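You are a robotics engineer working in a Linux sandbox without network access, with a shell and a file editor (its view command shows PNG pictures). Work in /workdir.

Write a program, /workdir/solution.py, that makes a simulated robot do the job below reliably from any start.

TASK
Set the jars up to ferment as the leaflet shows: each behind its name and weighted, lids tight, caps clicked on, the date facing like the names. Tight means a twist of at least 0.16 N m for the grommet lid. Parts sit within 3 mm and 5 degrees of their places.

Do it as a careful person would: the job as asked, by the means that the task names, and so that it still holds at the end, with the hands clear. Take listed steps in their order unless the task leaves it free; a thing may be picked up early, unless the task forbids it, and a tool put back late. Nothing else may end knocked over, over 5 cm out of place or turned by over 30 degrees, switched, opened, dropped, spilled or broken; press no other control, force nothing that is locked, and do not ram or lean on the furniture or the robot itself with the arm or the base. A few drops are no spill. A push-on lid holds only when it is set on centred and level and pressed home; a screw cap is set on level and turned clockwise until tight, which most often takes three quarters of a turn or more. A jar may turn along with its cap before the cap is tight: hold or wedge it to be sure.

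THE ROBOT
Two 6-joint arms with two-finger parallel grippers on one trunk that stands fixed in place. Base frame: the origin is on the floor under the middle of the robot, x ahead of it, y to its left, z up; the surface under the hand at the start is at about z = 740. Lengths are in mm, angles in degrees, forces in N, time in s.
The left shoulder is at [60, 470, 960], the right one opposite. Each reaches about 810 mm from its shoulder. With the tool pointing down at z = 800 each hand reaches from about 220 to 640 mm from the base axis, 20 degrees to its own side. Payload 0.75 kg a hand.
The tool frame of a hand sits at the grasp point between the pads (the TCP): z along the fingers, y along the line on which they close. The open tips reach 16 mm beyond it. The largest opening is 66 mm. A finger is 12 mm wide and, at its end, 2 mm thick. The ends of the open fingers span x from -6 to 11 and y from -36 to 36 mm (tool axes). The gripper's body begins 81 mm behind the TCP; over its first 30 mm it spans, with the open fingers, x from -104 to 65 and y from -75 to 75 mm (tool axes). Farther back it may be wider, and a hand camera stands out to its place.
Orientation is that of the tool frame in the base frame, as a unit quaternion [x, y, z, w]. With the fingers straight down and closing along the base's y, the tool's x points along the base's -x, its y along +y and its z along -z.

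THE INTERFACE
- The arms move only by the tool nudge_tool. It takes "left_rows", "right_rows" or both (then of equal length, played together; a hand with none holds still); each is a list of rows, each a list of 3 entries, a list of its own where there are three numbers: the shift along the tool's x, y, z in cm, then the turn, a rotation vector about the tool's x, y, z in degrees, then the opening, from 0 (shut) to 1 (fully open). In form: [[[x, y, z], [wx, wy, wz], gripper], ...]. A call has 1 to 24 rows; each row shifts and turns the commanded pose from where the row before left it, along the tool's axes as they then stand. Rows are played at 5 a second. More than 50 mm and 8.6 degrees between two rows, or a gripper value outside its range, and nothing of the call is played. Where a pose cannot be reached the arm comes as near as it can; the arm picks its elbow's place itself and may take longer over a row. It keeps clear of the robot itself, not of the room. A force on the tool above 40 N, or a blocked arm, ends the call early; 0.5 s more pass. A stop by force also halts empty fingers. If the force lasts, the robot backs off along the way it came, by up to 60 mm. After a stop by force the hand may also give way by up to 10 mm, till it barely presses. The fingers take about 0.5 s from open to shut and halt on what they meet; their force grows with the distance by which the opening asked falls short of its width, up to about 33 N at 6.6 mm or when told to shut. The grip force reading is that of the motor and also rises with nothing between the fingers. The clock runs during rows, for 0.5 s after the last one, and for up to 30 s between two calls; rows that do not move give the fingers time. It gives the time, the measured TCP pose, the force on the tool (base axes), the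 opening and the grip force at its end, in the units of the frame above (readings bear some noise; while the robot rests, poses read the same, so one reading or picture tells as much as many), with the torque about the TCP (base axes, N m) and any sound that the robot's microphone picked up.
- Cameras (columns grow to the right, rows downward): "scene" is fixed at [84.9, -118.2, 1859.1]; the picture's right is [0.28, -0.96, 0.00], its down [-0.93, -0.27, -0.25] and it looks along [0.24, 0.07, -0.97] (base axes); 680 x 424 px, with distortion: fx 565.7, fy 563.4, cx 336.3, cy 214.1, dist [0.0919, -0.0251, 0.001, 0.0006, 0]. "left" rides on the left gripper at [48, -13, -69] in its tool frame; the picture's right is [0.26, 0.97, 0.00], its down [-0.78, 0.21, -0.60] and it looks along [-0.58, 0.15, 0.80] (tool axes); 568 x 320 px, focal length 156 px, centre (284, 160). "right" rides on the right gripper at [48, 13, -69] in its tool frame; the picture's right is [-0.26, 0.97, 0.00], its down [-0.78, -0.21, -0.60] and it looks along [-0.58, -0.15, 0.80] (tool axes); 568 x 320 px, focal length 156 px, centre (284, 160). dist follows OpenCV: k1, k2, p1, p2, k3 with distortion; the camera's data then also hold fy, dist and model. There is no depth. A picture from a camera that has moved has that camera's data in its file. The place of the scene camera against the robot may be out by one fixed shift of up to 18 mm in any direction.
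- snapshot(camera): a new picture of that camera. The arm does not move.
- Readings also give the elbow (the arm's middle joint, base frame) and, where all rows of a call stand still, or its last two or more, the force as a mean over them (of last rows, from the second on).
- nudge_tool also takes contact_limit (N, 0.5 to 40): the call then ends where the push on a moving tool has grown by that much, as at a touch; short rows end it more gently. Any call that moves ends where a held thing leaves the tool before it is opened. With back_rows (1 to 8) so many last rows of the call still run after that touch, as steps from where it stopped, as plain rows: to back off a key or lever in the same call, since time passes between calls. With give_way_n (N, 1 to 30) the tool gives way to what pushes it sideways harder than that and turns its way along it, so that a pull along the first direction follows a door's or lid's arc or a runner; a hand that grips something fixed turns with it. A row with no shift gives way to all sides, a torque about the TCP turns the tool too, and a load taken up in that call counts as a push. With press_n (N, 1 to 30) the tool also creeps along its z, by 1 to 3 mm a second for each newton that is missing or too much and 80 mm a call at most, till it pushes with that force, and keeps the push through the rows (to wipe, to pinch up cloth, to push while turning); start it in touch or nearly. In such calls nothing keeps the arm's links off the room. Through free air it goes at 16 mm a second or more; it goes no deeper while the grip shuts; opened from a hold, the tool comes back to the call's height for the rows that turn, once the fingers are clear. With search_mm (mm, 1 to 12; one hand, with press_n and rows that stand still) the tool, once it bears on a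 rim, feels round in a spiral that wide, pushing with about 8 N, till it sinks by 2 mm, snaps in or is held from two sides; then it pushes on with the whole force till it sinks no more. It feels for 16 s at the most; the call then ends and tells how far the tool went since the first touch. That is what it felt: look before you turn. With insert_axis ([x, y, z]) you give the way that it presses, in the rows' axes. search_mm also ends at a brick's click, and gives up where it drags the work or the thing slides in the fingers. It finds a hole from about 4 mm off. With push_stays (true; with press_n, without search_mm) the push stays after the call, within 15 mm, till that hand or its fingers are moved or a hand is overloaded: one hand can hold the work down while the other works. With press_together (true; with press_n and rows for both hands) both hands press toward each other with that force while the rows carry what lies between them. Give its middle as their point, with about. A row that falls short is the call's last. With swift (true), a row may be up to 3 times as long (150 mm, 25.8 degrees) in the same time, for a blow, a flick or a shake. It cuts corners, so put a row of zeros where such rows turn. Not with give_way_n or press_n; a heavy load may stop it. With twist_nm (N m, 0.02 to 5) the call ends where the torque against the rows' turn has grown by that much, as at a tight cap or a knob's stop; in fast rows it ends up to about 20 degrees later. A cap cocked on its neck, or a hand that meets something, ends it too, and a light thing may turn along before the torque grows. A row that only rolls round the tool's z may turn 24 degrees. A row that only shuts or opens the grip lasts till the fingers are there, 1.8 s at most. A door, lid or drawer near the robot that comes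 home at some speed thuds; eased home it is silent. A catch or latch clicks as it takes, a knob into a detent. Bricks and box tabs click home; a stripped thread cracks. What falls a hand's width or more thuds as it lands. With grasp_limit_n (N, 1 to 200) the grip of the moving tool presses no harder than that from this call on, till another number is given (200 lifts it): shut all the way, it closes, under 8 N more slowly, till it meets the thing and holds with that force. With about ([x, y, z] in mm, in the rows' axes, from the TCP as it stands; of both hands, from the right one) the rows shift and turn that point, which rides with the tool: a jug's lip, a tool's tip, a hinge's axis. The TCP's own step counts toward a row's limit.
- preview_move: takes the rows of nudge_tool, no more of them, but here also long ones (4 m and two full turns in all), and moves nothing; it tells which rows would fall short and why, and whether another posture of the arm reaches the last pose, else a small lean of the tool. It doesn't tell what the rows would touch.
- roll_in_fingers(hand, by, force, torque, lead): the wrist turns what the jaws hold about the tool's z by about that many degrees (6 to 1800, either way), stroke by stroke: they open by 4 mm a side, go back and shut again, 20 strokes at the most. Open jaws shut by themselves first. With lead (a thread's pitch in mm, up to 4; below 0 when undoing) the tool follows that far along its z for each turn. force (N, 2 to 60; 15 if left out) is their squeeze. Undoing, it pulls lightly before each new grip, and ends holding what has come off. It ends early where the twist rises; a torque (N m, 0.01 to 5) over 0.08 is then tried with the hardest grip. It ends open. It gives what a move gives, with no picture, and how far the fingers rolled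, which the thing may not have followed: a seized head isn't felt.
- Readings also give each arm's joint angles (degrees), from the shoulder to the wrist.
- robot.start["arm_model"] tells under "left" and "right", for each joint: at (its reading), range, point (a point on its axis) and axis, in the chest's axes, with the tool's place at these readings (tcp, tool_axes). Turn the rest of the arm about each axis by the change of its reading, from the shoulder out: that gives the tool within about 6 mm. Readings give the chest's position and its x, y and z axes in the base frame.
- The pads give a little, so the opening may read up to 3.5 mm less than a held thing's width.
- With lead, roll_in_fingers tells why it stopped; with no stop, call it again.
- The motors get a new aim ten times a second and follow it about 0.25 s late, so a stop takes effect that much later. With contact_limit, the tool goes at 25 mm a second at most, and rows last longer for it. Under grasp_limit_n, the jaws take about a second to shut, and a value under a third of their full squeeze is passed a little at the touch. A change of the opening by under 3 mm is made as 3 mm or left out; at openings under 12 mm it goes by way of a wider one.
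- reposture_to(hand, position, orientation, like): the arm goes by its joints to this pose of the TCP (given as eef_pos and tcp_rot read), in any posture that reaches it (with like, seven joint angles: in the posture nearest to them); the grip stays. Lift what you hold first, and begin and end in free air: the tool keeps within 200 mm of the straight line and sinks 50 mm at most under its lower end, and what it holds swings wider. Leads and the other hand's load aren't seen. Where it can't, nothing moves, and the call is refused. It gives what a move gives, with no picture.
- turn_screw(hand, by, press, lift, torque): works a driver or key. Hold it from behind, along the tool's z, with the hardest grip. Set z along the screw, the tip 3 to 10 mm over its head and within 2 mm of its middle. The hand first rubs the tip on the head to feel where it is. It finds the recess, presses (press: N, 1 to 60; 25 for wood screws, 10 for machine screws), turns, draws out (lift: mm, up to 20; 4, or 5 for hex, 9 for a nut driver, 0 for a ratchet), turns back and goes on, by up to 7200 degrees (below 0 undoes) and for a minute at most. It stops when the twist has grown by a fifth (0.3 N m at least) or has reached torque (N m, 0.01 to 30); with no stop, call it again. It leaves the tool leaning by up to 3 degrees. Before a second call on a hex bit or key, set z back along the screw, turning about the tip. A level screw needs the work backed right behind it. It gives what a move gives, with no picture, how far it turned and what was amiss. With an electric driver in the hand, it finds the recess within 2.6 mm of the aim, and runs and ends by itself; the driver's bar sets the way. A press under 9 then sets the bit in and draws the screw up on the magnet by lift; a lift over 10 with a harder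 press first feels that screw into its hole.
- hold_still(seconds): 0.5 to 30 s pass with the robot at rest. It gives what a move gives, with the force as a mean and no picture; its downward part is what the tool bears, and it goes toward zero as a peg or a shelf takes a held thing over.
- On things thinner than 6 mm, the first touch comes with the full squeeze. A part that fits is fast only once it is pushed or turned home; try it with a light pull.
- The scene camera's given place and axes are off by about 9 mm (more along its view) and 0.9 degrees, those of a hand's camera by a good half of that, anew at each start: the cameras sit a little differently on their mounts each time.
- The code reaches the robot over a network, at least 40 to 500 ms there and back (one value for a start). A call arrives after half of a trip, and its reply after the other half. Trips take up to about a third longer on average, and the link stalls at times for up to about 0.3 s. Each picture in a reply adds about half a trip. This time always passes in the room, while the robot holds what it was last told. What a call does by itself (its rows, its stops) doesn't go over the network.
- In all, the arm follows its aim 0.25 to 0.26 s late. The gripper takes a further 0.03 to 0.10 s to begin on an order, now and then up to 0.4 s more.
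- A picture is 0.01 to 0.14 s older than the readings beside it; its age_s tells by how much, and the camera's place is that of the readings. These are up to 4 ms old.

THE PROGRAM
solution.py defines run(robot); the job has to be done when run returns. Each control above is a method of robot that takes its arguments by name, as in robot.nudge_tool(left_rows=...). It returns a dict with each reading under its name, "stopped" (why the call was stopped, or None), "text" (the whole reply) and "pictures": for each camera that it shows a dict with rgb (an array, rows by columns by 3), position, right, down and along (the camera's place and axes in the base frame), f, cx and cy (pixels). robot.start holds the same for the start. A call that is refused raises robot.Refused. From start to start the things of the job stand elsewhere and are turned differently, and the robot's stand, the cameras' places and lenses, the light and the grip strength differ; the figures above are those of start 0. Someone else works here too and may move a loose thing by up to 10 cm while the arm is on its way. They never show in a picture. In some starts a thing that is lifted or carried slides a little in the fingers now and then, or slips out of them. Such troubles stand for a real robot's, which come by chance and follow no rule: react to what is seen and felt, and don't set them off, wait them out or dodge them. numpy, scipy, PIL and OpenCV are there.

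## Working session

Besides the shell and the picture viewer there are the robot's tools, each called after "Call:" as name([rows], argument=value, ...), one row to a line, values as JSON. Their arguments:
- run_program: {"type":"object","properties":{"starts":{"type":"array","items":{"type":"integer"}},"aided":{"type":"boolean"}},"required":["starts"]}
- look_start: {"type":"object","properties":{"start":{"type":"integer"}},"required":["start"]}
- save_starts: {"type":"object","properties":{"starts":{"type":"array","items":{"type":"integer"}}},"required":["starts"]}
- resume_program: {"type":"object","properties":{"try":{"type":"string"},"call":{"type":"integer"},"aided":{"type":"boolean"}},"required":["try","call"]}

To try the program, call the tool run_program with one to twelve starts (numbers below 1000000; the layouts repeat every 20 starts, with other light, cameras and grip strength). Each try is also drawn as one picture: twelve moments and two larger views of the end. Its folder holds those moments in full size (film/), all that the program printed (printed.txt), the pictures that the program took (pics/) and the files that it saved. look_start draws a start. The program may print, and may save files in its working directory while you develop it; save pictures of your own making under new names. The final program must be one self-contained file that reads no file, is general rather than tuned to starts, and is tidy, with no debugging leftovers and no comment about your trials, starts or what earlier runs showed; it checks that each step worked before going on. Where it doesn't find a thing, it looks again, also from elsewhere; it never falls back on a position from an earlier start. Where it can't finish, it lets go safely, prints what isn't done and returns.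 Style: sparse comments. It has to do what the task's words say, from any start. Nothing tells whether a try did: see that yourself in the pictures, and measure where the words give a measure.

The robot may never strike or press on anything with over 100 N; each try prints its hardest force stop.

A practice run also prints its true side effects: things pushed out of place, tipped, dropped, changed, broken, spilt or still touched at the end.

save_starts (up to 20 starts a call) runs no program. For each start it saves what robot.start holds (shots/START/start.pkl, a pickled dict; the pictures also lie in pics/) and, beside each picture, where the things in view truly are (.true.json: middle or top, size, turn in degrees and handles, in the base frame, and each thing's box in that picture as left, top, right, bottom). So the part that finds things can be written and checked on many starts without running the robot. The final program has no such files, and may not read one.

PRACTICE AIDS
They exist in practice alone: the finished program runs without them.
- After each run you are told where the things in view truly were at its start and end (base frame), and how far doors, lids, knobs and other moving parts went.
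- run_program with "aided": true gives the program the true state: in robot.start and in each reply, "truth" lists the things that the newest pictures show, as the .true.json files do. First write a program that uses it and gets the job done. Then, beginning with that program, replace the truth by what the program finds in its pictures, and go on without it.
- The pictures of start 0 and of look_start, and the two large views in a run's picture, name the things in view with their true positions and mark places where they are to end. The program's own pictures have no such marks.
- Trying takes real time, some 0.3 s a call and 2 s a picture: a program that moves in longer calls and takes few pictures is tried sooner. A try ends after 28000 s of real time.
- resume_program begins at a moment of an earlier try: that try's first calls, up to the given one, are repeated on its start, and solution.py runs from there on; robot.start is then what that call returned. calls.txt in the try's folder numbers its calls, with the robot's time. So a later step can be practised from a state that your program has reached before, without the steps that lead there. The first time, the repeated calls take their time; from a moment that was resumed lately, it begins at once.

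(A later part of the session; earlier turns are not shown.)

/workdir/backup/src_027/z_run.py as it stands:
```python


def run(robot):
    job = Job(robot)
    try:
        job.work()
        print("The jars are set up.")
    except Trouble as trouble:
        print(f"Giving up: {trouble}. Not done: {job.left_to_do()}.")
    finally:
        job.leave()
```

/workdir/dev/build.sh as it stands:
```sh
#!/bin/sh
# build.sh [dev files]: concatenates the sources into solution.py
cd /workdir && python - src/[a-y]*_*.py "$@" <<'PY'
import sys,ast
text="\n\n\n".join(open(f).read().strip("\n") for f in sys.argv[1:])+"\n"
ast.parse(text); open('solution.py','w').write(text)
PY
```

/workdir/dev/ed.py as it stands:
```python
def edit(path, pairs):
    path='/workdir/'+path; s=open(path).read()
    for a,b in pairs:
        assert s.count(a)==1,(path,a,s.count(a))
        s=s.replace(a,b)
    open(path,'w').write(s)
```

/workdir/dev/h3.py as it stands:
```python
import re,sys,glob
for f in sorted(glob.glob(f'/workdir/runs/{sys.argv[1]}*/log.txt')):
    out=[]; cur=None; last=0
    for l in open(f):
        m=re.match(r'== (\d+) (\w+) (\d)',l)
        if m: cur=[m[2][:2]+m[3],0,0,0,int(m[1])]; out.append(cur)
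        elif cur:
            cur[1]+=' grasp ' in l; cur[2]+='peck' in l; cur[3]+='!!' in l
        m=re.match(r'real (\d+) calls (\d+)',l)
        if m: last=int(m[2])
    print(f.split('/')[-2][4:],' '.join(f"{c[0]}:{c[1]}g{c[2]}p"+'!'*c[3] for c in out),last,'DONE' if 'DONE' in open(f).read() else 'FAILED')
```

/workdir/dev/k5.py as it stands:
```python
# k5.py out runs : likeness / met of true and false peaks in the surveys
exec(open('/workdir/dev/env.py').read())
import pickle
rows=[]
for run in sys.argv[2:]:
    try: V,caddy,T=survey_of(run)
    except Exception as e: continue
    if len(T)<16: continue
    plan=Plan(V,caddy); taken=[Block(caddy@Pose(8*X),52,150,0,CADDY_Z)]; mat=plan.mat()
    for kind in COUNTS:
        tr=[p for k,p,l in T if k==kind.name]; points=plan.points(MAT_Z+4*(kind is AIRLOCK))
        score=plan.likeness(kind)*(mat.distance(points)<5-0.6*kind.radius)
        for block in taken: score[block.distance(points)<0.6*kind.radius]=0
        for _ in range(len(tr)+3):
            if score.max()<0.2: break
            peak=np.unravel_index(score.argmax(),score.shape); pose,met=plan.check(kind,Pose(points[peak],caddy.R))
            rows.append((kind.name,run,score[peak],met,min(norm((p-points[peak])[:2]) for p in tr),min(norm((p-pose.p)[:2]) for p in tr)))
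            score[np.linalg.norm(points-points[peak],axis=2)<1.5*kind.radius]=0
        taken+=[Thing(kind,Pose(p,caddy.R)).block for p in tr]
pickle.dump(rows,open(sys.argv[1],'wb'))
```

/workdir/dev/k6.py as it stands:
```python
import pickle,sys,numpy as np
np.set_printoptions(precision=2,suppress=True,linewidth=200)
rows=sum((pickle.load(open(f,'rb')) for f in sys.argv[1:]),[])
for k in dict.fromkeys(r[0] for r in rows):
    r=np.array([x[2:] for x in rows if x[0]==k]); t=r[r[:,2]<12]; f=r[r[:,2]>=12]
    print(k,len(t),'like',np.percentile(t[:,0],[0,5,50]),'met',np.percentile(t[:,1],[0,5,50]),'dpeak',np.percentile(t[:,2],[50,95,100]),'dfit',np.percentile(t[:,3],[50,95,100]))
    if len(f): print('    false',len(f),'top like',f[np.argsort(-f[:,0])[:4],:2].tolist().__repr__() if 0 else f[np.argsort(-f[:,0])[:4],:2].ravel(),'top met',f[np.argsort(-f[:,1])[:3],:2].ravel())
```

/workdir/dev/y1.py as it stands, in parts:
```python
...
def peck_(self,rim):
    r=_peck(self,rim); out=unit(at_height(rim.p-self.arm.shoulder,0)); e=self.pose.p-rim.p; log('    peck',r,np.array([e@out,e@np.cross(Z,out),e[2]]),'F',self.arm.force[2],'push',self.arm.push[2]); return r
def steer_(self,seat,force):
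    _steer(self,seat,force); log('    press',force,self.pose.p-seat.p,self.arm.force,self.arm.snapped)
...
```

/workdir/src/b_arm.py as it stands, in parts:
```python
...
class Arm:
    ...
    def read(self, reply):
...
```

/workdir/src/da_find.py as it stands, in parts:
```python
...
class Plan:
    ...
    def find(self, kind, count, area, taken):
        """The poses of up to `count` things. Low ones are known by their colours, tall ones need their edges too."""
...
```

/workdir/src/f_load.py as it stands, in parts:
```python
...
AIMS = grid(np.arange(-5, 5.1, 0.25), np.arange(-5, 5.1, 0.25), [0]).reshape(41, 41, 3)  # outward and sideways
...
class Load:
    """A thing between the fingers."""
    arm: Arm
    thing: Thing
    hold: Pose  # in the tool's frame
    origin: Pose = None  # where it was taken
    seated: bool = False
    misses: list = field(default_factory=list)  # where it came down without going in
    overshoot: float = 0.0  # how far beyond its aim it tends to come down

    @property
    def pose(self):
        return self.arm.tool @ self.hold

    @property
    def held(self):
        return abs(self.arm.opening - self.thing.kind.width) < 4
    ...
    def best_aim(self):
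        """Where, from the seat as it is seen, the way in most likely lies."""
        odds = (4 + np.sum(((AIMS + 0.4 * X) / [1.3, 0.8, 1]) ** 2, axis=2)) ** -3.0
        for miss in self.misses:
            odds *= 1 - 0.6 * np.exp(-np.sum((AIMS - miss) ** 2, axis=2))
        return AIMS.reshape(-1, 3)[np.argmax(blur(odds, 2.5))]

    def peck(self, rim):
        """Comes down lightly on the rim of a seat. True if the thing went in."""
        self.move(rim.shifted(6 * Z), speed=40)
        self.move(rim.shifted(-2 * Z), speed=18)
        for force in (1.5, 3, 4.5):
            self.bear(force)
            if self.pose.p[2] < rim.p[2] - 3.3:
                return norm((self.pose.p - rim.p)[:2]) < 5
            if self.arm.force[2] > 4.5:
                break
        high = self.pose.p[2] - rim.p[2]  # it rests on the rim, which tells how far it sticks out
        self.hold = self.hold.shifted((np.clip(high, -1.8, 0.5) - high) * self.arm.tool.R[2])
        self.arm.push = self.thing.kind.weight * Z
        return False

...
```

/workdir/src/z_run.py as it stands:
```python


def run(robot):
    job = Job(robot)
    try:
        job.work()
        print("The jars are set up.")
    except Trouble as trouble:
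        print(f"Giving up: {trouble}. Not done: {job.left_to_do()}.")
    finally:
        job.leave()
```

```bash
cd /workdir; cat > /tmp/e7.py <<'EOF'
exec(open('/workdir/dev/ed.py').read())
edit('src/f_load.py',[("np.clip(high, -1.8, 0.5)","np.clip(high, -1.8, 0.8)"),("(AIMS + 0.4 * X)","(AIMS - 0.3 * X)"),("overshoot: float = 0.0","overshoot: float = 0.6")])
edit('dev/y1.py',[("'F',self.arm.force[2],'push',self.arm.push[2])","'F',self.arm.force[2],'push',self.arm.push[2],'aim',AIM[-1][:2],round(self.overshoot,1))"),
("def steer_(self","AIM=[]; _best=Load.best_aim\ndef best_(self):\n    AIM.append(_best(self)); return AIM[-1]\nLoad.best_aim=best_\ndef steer_(self")])
EOF
python /tmp/e7.py
dev/build.sh dev/rec.py dev/y1.py; R=($(cd runs; ls -d 029_*)); (python dev/k5.py /tmp/a.pkl ${R[@]:0:4} & python dev/k5.py /tmp/b.pkl ${R[@]:4} & wait) 2>&1 | tail -5; python dev/k6.py /tmp/a.pkl /tmp/b.pkl | grep -v false
```

```text
cap 24 like [0.92 0.92 0.99] met [0.83 0.85 0.97] dpeak [3.16 4.12 5.1 ] dfit [0.88 1.56 1.63]
lid 24 like [0.94 0.95 0.98] met [0.65 0.66 0.83] dpeak [2.   3.14 3.16] dfit [1.   1.51 1.55]
jar 24 like [0.58 0.6  0.82] met [0.52 0.55 0.61] dpeak [1.41 3.16 3.16] dfit [1.17 1.98 2.64]
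weight 24 like [0.76 0.78 0.85] met [0.96 0.97 0.99] dpeak [0.   2.2  2.24] dfit [0.29 1.06 1.34]
airlock 24 like [0.74 0.78 0.92] met [0.65 0.67 0.82] dpeak [1. 1. 1.] dfit [1.24 1.95 2.02]
slate 8 like [0.79 0.79 0.91] met [0.84 0.87 0.97] dpeak [4.5  8.54 9.22] dfit [0.66 1.36 1.61]
```

Call:
run_program(starts=[133,109,119,122,128,138], aided=true)

```text
start 133: the program ran to its end; ended at 1370 s after 774 calls; force stops 0; side effects: none; picture: runs/031_start133/film.png
truly, at the start (base frame, mm): chili jar middle [535.0, 335.0, 804.0], turned -90.0 degrees; glass weight middle [390.0, 406.0, 765.0], turned 55.0 degrees; airlock middle [555.0, -170.0, 791.0], turned -90.0 degrees; mustard green jar middle [535.0, 245.0, 804.0], turned -90.0 degrees; glass weight middle [390.0, 340.0, 765.0], turned -90.0 degrees; airlock middle [555.0, -240.0, 791.0], turned -90.0 degrees; carrot jar middle [535.0, 425.0, 804.0], turned -90.0 degrees; glass weight middle [405.0, 241.0, 765.0], turned 20.0 degrees; airlock middle [555.0, -310.0, 791.0], turned -90.0 degrees; date slate middle [450.0, -205.0, 789.0], turned -90.0 degrees; grommet lid middle [525.0, 131.0, 767.0], turned 32.0 degrees; dust cap middle [355.0, -170.0, 760.0], turned -90.0 degrees; grommet lid middle [536.0, 38.0, 767.0], turned 103.0 degrees; dust cap middle [355.0, -245.0, 760.0], turned -90.0 degrees; grommet lid middle [545.0, -50.0, 767.0], turned -90.0 degrees; dust cap middle [355.0, -320.0, 760.0], turned -90.0 degrees
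truly, at the end (base frame, mm): chili jar middle [399.0, 149.0, 814.0], turned -134.0 degrees; airlock middle [399.0, 150.0, 898.0], turned -30.0 degrees; mustard green jar middle [399.0, 49.0, 814.0], turned -116.0 degrees; airlock middle [399.0, 49.0, 898.0], turned -44.0 degrees; carrot jar middle [400.0, -49.0, 814.0], turned -137.0 degrees; glass weight middle [400.0, -49.0, 851.0], turned -13.0 degrees; airlock middle [400.0, -49.0, 898.0], turned -85.0 degrees; date slate middle [444.0, 1.0, 799.0], turned -90.0 degrees; grommet lid middle [399.0, 149.0, 866.0], turned -11.0 degrees; dust cap middle [399.0, 150.0, 930.0], turned -161.0 degrees; grommet lid middle [399.0, 49.0, 866.0], turned 72.0 degrees; dust cap middle [399.0, 49.0, 930.0], turned -56.0 degrees; grommet lid middle [400.0, -49.0, 866.0], turned -157.0 degrees; dust cap middle [400.0, -49.0, 930.0], turned -65.0 degrees
201 the jar and its seat are not in sight.

start 109: the program ran to its end; ended at 1189 s after 829 calls; force stops 0; side effects: none; picture: runs/031_start109/film.png
truly, at the start (base frame, mm): chili jar middle [535.0, 135.0, 804.0], turned -90.0 degrees; glass weight middle [390.0, 220.0, 765.0], turned -90.0 degrees; airlock middle [555.0, -370.0, 791.0], turned -90.0 degrees; mustard green jar middle [535.0, 45.0, 804.0], turned -90.0 degrees; glass weight middle [390.0, 140.0, 765.0], turned -90.0 degrees; airlock middle [555.0, -440.0, 791.0], turned -90.0 degrees; carrot jar middle [530.0, 245.0, 804.0], turned -97.0 degrees; glass weight middle [390.0, 60.0, 765.0], turned -90.0 degrees; airlock middle [555.0, -510.0, 791.0], turned -90.0 degrees; date slate middle [450.0, -405.0, 789.0], turned -90.0 degrees; grommet lid middle [538.0, -61.0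, 767.0], turned -121.0 degrees; dust cap middle [355.0, -370.0, 760.0], turned -90.0 degrees; grommet lid middle [545.0, -150.0, 767.0], turned -90.0 degrees; dust cap middle [355.0, -445.0, 760.0], turned -90.0 degrees; grommet lid middle [545.0, -250.0, 767.0], turned -90.0 degrees; dust cap middle [355.0, -551.0, 760.0], turned -13.0 degrees
truly, at the end (base frame, mm): chili jar middle [400.0, -52.0, 814.0], turned -127.0 degrees; glass weight middle [401.0, -53.0, 851.0], turned -124.0 degrees; airlock middle [401.0, -52.0, 898.0], turned -92.0 degrees; mustard green jar middle [400.0, -152.0, 814.0], turned -137.0 degrees; glass weight middle [399.0, -153.0, 851.0], turned -152.0 degrees; airlock middle [400.0, -152.0, 898.0], turned -50.0 degrees; carrot jar middle [399.0, -252.0, 814.0], turned 177.0 degrees; airlock middle [400.0, -252.0, 898.0], turned -50.0 degrees; date slate middle [443.0, -201.0, 799.0], turned -90.0 degrees; grommet lid middle [400.0, -52.0, 866.0], turned -156.0 degrees; dust cap middle [401.0, -52.0, 930.0], turned -54.0 degrees; grommet lid middle [400.0, -152.0, 866.0], turned -107.0 degrees; dust cap middle [400.0, -152.0, 930.0], turned -52.0 degrees; grommet lid middle [399.0, -252.0, 866.0], turned -136.0 degrees; dust cap middle [400.0, -252.0, 930.0], turned 36.0 degrees; jar caddy middle [407.0, -151.0, 772.0], turned -90.0 degrees
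199 the jar is not where it was.

start 119: the program ran to its end; ended at 1071 s after 714 calls; force stops 0; side effects: none; picture: runs/031_start119/film.png
truly, at the start (base frame, mm): chili jar middle [435.0, 185.0, 804.0], turned -90.0 degrees; glass weight middle [290.0, 270.0, 765.0], turned -90.0 degrees; airlock middle [455.0, -320.0, 791.0], turned -90.0 degrees; mustard green jar middle [435.0, 95.0, 804.0], turned -90.0 degrees; glass weight middle [290.0, 190.0, 765.0], turned -90.0 degrees; airlock middle [455.0, -390.0, 791.0], turned -90.0 degrees; carrot jar middle [420.0, 281.0, 804.0], turned 110.0 degrees; glass weight middle [290.0, 110.0, 765.0], turned -90.0 degrees; airlock middle [455.0, -460.0, 791.0], turned -90.0 degrees; date slate middle [350.0, -355.0, 789.0], turned -90.0 degrees; grommet lid middle [445.0, 0.0, 767.0], turned -90.0 degrees; dust cap middle [255.0, -320.0, 760.0], turned -90.0 degrees; grommet lid middle [445.0, -100.0, 767.0], turned -90.0 degrees; dust cap middle [255.0, -395.0, 760.0], turned -90.0 degrees; grommet lid middle [447.0, -257.0, 767.0], turned -108.0 degrees; dust cap middle [255.0, -470.0, 760.0], turned -90.0 degrees
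truly, at the end (base frame, mm): chili jar middle [300.0, -1.0, 814.0], turned -141.0 degrees; glass weight middle [301.0, 0.0, 851.0], turned -137.0 degrees; airlock middle [300.0, -1.0, 898.0], turned -78.0 degrees; mustard green jar middle [300.0, -100.0, 814.0], turned -117.0 degrees; carrot jar middle [300.0, -200.0, 814.0], turned 115.0 degrees; glass weight middle [300.0, -197.0, 851.0], turned -25.0 degrees; airlock middle [301.0, -200.0, 898.0], turned -44.0 degrees; date slate middle [344.0, -150.0, 799.0], turned -90.0 degrees; grommet lid middle [300.0, -1.0, 866.0], turned -148.0 degrees; dust cap middle [300.0, -1.0, 930.0], turned -36.0 degrees; grommet lid middle [300.0, -100.0, 866.0], turned -117.0 degrees; dust cap middle [301.0, -99.0, 930.0], turned -40.0 degrees; grommet lid middle [300.0, -200.0, 866.0], turned 173.0 degrees; fermenting set leaflet middle [657.0, -404.0, 873.0], turned -97.0 degrees

start 122: the program ran to its end; ended at 1519 s after 992 calls; force stops 0; side effects: none; picture: runs/031_start122/film.png
truly, at the start (base frame, mm): chili jar middle [499.0, 194.0, 804.0], turned -155.0 degrees; glass weight middle [340.0, 270.0, 765.0], turned -90.0 degrees; airlock middle [505.0, -320.0, 791.0], turned -90.0 degrees; mustard green jar middle [485.0, 95.0, 804.0], turned -90.0 degrees; glass weight middle [340.0, 190.0, 765.0], turned -90.0 degrees; airlock middle [505.0, -390.0, 791.0], turned -90.0 degrees; carrot jar middle [485.0, 275.0, 804.0], turned -90.0 degrees; glass weight middle [340.0, 110.0, 765.0], turned -90.0 degrees; airlock middle [505.0, -460.0, 791.0], turned -90.0 degrees; date slate middle [400.0, -355.0, 789.0], turned -90.0 degrees; grommet lid middle [495.0, 0.0, 767.0], turned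 -90.0 degrees; dust cap middle [310.0, -309.0, 760.0], turned 31.0 degrees; grommet lid middle [508.0, -98.0, 767.0], turned -15.0 degrees; dust cap middle [305.0, -395.0, 760.0], turned -90.0 degrees; grommet lid middle [480.0, -214.0, 767.0], turned -41.0 degrees; dust cap middle [305.0, -470.0, 760.0], turned -90.0 degrees
truly, at the end (base frame, mm): chili jar middle [350.0, 0.0, 814.0], turned 44.0 degrees; glass weight middle [349.0, 1.0, 851.0], turned 113.0 degrees; airlock middle [351.0, 0.0, 898.0], turned -36.0 degrees; mustard green jar middle [351.0, -100.0, 814.0], turned -95.0 degrees; glass weight middle [352.0, -103.0, 851.0], turned -120.0 degrees; airlock middle [351.0, -101.0, 898.0], turned -91.0 degrees; carrot jar middle [350.0, -201.0, 814.0], turned 90.0 degrees; glass weight middle [350.0, -202.0, 851.0], turned 113.0 degrees; airlock middle [350.0, -201.0, 898.0], turned -55.0 degrees; date slate middle [394.0, -150.0, 799.0], turned -90.0 degrees; grommet lid middle [350.0, 0.0, 866.0], turned 133.0 degrees; dust cap middle [351.0, 0.0, 930.0], turned 55.0 degrees; grommet lid middle [351.0, -100.0, 866.0], turned -35.0 degrees; dust cap middle [351.0, -101.0, 930.0], turned -53.0 degrees; grommet lid middle [350.0, -201.0, 866.0], turned 177.0 degrees; dust cap middle [350.0, -201.0, 930.0], turned -49.0 degrees
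127 stopped in row 4 (right hand): the held thing left the tool; the commanded pose is now the measured one.
521 the lid is not where it was.

start 128: the program ran to its end; ended at 1248 s after 723 calls; force stops 0; side effects: none; picture: runs/031_start128/film.png
truly, at the start (base frame, mm): chili jar middle [435.0, 235.0, 804.0], turned -90.0 degrees; glass weight middle [290.0, 320.0, 765.0], turned -90.0 degrees; airlock middle [455.0, -270.0, 791.0], turned -90.0 degrees; mustard green jar middle [435.0, 145.0, 804.0], turned -90.0 degrees; glass weight middle [290.0, 240.0, 765.0], turned -90.0 degrees; airlock middle [455.0, -340.0, 791.0], turned -90.0 degrees; carrot jar middle [448.0, 333.0, 804.0], turned -40.0 degrees; glass weight middle [290.0, 160.0, 765.0], turned -90.0 degrees; airlock middle [455.0, -410.0, 791.0], turned -90.0 degrees; date slate middle [350.0, -305.0, 789.0], turned -90.0 degrees; grommet lid middle [454.0, 33.0, 767.0], turned 30.0 degrees; dust cap middle [256.0, -280.0, 760.0], turned 98.0 degrees; grommet lid middle [445.0, -50.0, 767.0], turned -90.0 degrees; dust cap middle [255.0, -345.0, 760.0], turned -90.0 degrees; grommet lid middle [433.0, -178.0, 767.0], turned 128.0 degrees; dust cap middle [255.0, -420.0, 760.0], turned -90.0 degrees
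truly, at the end (base frame, mm): chili jar middle [301.0, 50.0, 814.0], turned -145.0 degrees; glass weight middle [302.0, 51.0, 851.0], turned -144.0 degrees; airlock middle [301.0, 50.0, 898.0], turned -68.0 degrees; mustard green jar middle [301.0, -50.0, 814.0], turned -139.0 degrees; glass weight middle [301.0, -52.0, 851.0], turned -135.0 degrees; airlock middle [301.0, -50.0, 898.0], turned -77.0 degrees; carrot jar middle [301.0, -151.0, 814.0], turned -139.0 degrees; glass weight middle [300.0, -151.0, 851.0], turned 133.0 degrees; airlock middle [301.0, -151.0, 898.0], turned -48.0 degrees; date slate middle [345.0, -101.0, 799.0], turned -90.0 degrees; grommet lid middle [301.0, 50.0, 866.0], turned 10.0 degrees; dust cap middle [301.0, 50.0, 930.0], turned 74.0 degrees; grommet lid middle [301.0, -50.0, 866.0], turned -114.0 degrees; dust cap middle [301.0, -50.0, 930.0], turned -77.0 degrees; grommet lid middle [301.0, -151.0, 866.0], turned 10.0 degrees; dust cap middle [301.0, -151.0, 930.0], turned -37.0 degrees
468 the lid is not where it was.

start 138: the program ran to its end; ended at 1255 s after 755 calls; force stops 0; side effects: none; picture: runs/031_start138/film.png
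truly, at the start (base frame, mm): chili jar middle [435.0, 235.0, 804.0], turned -90.0 degrees; glass weight middle [290.0, 320.0, 765.0], turned -90.0 degrees; airlock middle [455.0, -270.0, 791.0], turned -90.0 degrees; mustard green jar middle [441.0, 153.0, 804.0], turned -17.0 degrees; glass weight middle [290.0, 240.0, 765.0], turned -90.0 degrees; airlock middle [455.0, -340.0, 791.0], turned -90.0 degrees; carrot jar middle [435.0, 325.0, 804.0], turned -90.0 degrees; glass weight middle [290.0, 160.0, 765.0], turned -90.0 degrees; airlock middle [455.0, -410.0, 791.0], turned -90.0 degrees; date slate middle [350.0, -305.0, 789.0], turned -90.0 degrees; grommet lid middle [432.0, 63.0, 767.0], turned 104.0 degrees; dust cap middle [251.0, -255.0, 760.0], turned -30.0 degrees; grommet lid middle [458.0, -53.0, 767.0], turned -168.0 degrees; dust cap middle [255.0, -345.0, 760.0], turned -90.0 degrees; grommet lid middle [439.0, -196.0, 767.0], turned 47.0 degrees; dust cap middle [255.0, -420.0, 760.0], turned -90.0 degrees
truly, at the end (base frame, mm): chili jar middle [299.0, 50.0, 814.0], turned -132.0 degrees; glass weight middle [298.0, 50.0, 851.0], turned -137.0 degrees; airlock middle [299.0, 50.0, 898.0], turned -68.0 degrees; mustard green jar middle [300.0, -50.0, 814.0], turned -40.0 degrees; glass weight middle [299.0, -50.0, 851.0], turned -124.0 degrees; airlock middle [300.0, -50.0, 898.0], turned -77.0 degrees; carrot jar middle [299.0, -150.0, 814.0], turned -117.0 degrees; glass weight middle [301.0, -151.0, 851.0], turned -90.0 degrees; airlock middle [299.0, -150.0, 898.0], turned -44.0 degrees; date slate middle [344.0, -101.0, 799.0], turned -90.0 degrees; grommet lid middle [299.0, 50.0, 866.0], turned 62.0 degrees; dust cap middle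 [299.0, 50.0, 930.0], turned -101.0 degrees; grommet lid middle [300.0, -50.0, 866.0], turned 180.0 degrees; dust cap middle [300.0, -50.0, 930.0], turned -48.0 degrees; grommet lid middle [299.0, -150.0, 866.0], turned -5.0 degrees; dust cap middle [299.0, -150.0, 930.0], turned -50.0 degrees
187 stopped in row 5 (left hand): the held thing left the tool; the commanded pose is now the measured one.
476 the lid is not where it was.
```

```bash
cd /workdir && dev/build.sh src/z_run.py && cp solution.py backup/solution_031.py && cp -r src backup/src_031 && wc solution.py && python dev/h3.py 031 | head -150
```

```text
 1627  9260 75563 solution.py
start109 sl3:1g4p ja2:2g1p ja1:3g1p! ja0:1g1p we2:2g1p we1:2g1p we0:1g1p li2:2g1p li1:2g1p li0:3g4p ai0:1g1p ai1:1g1p ai2:1g1p ca0:1g1p ca1:1g1p ca2:1g1p 829 DONE
start119 sl3:1g4p ja2:2g1p ja1:1g1p ja0:1g1p we2:2g1p we1:1g1p we0:1g1p li2:2g1p li1:2g1p li0:3g1p ai0:1g1p ai1:1g1p ai2:1g1p ca0:1g2p ca1:1g1p ca2:1g1p 714 DONE
start122 sl3:1g1p ja2:3g1p! ja1:1g1p ja0:1g1p we2:2g1p we1:1g3p we0:1g1p li2:3g1p li1:2g1p li0:4g1p! ai0:1g4p ai1:1g1p ai2:1g4p ca0:1g6p ca1:1g20p ca2:1g3p 992 DONE
start128 sl3:1g4p ja2:2g1p ja1:1g1p ja0:1g1p we2:2g1p we1:1g1p we0:1g1p li2:2g1p li1:2g2p li0:3g2p! ai0:1g1p ai1:1g1p ai2:1g1p ca0:1g2p ca1:1g1p ca2:1g1p 723 DONE
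start133 sl3:1g10p ja2:1g1p ja1:1g0p! ja0:1g1p we2:1g1p we1:1g1p we0:1g1p li2:3g1p li1:3g1p li0:2g1p ai0:1g1p ai1:1g1p ai2:1g1p ca0:2g2p ca1:1g1p ca2:1g3p 774 DONE
start138 sl3:1g1p ja2:2g1p ja1:1g1p ja0:2g1p! we2:2g1p we1:1g1p we0:1g1p li2:2g1p li1:2g3p li0:3g1p! ai0:1g1p ai1:1g1p ai2:1g1p ca0:1g3p ca1:1g3p ca2:1g2p 755 DONE
```

```bash
cd /workdir; ls runs | tail -20
```

```text
027_start60
027_start68
027_start76
028_start76
029_start100
029_start104
029_start105
029_start109
029_start113
029_start115
029_start133
029_start93
030_start107
030_start119
031_start109
031_start119
031_start122
031_start128
031_start133
031_start138
```

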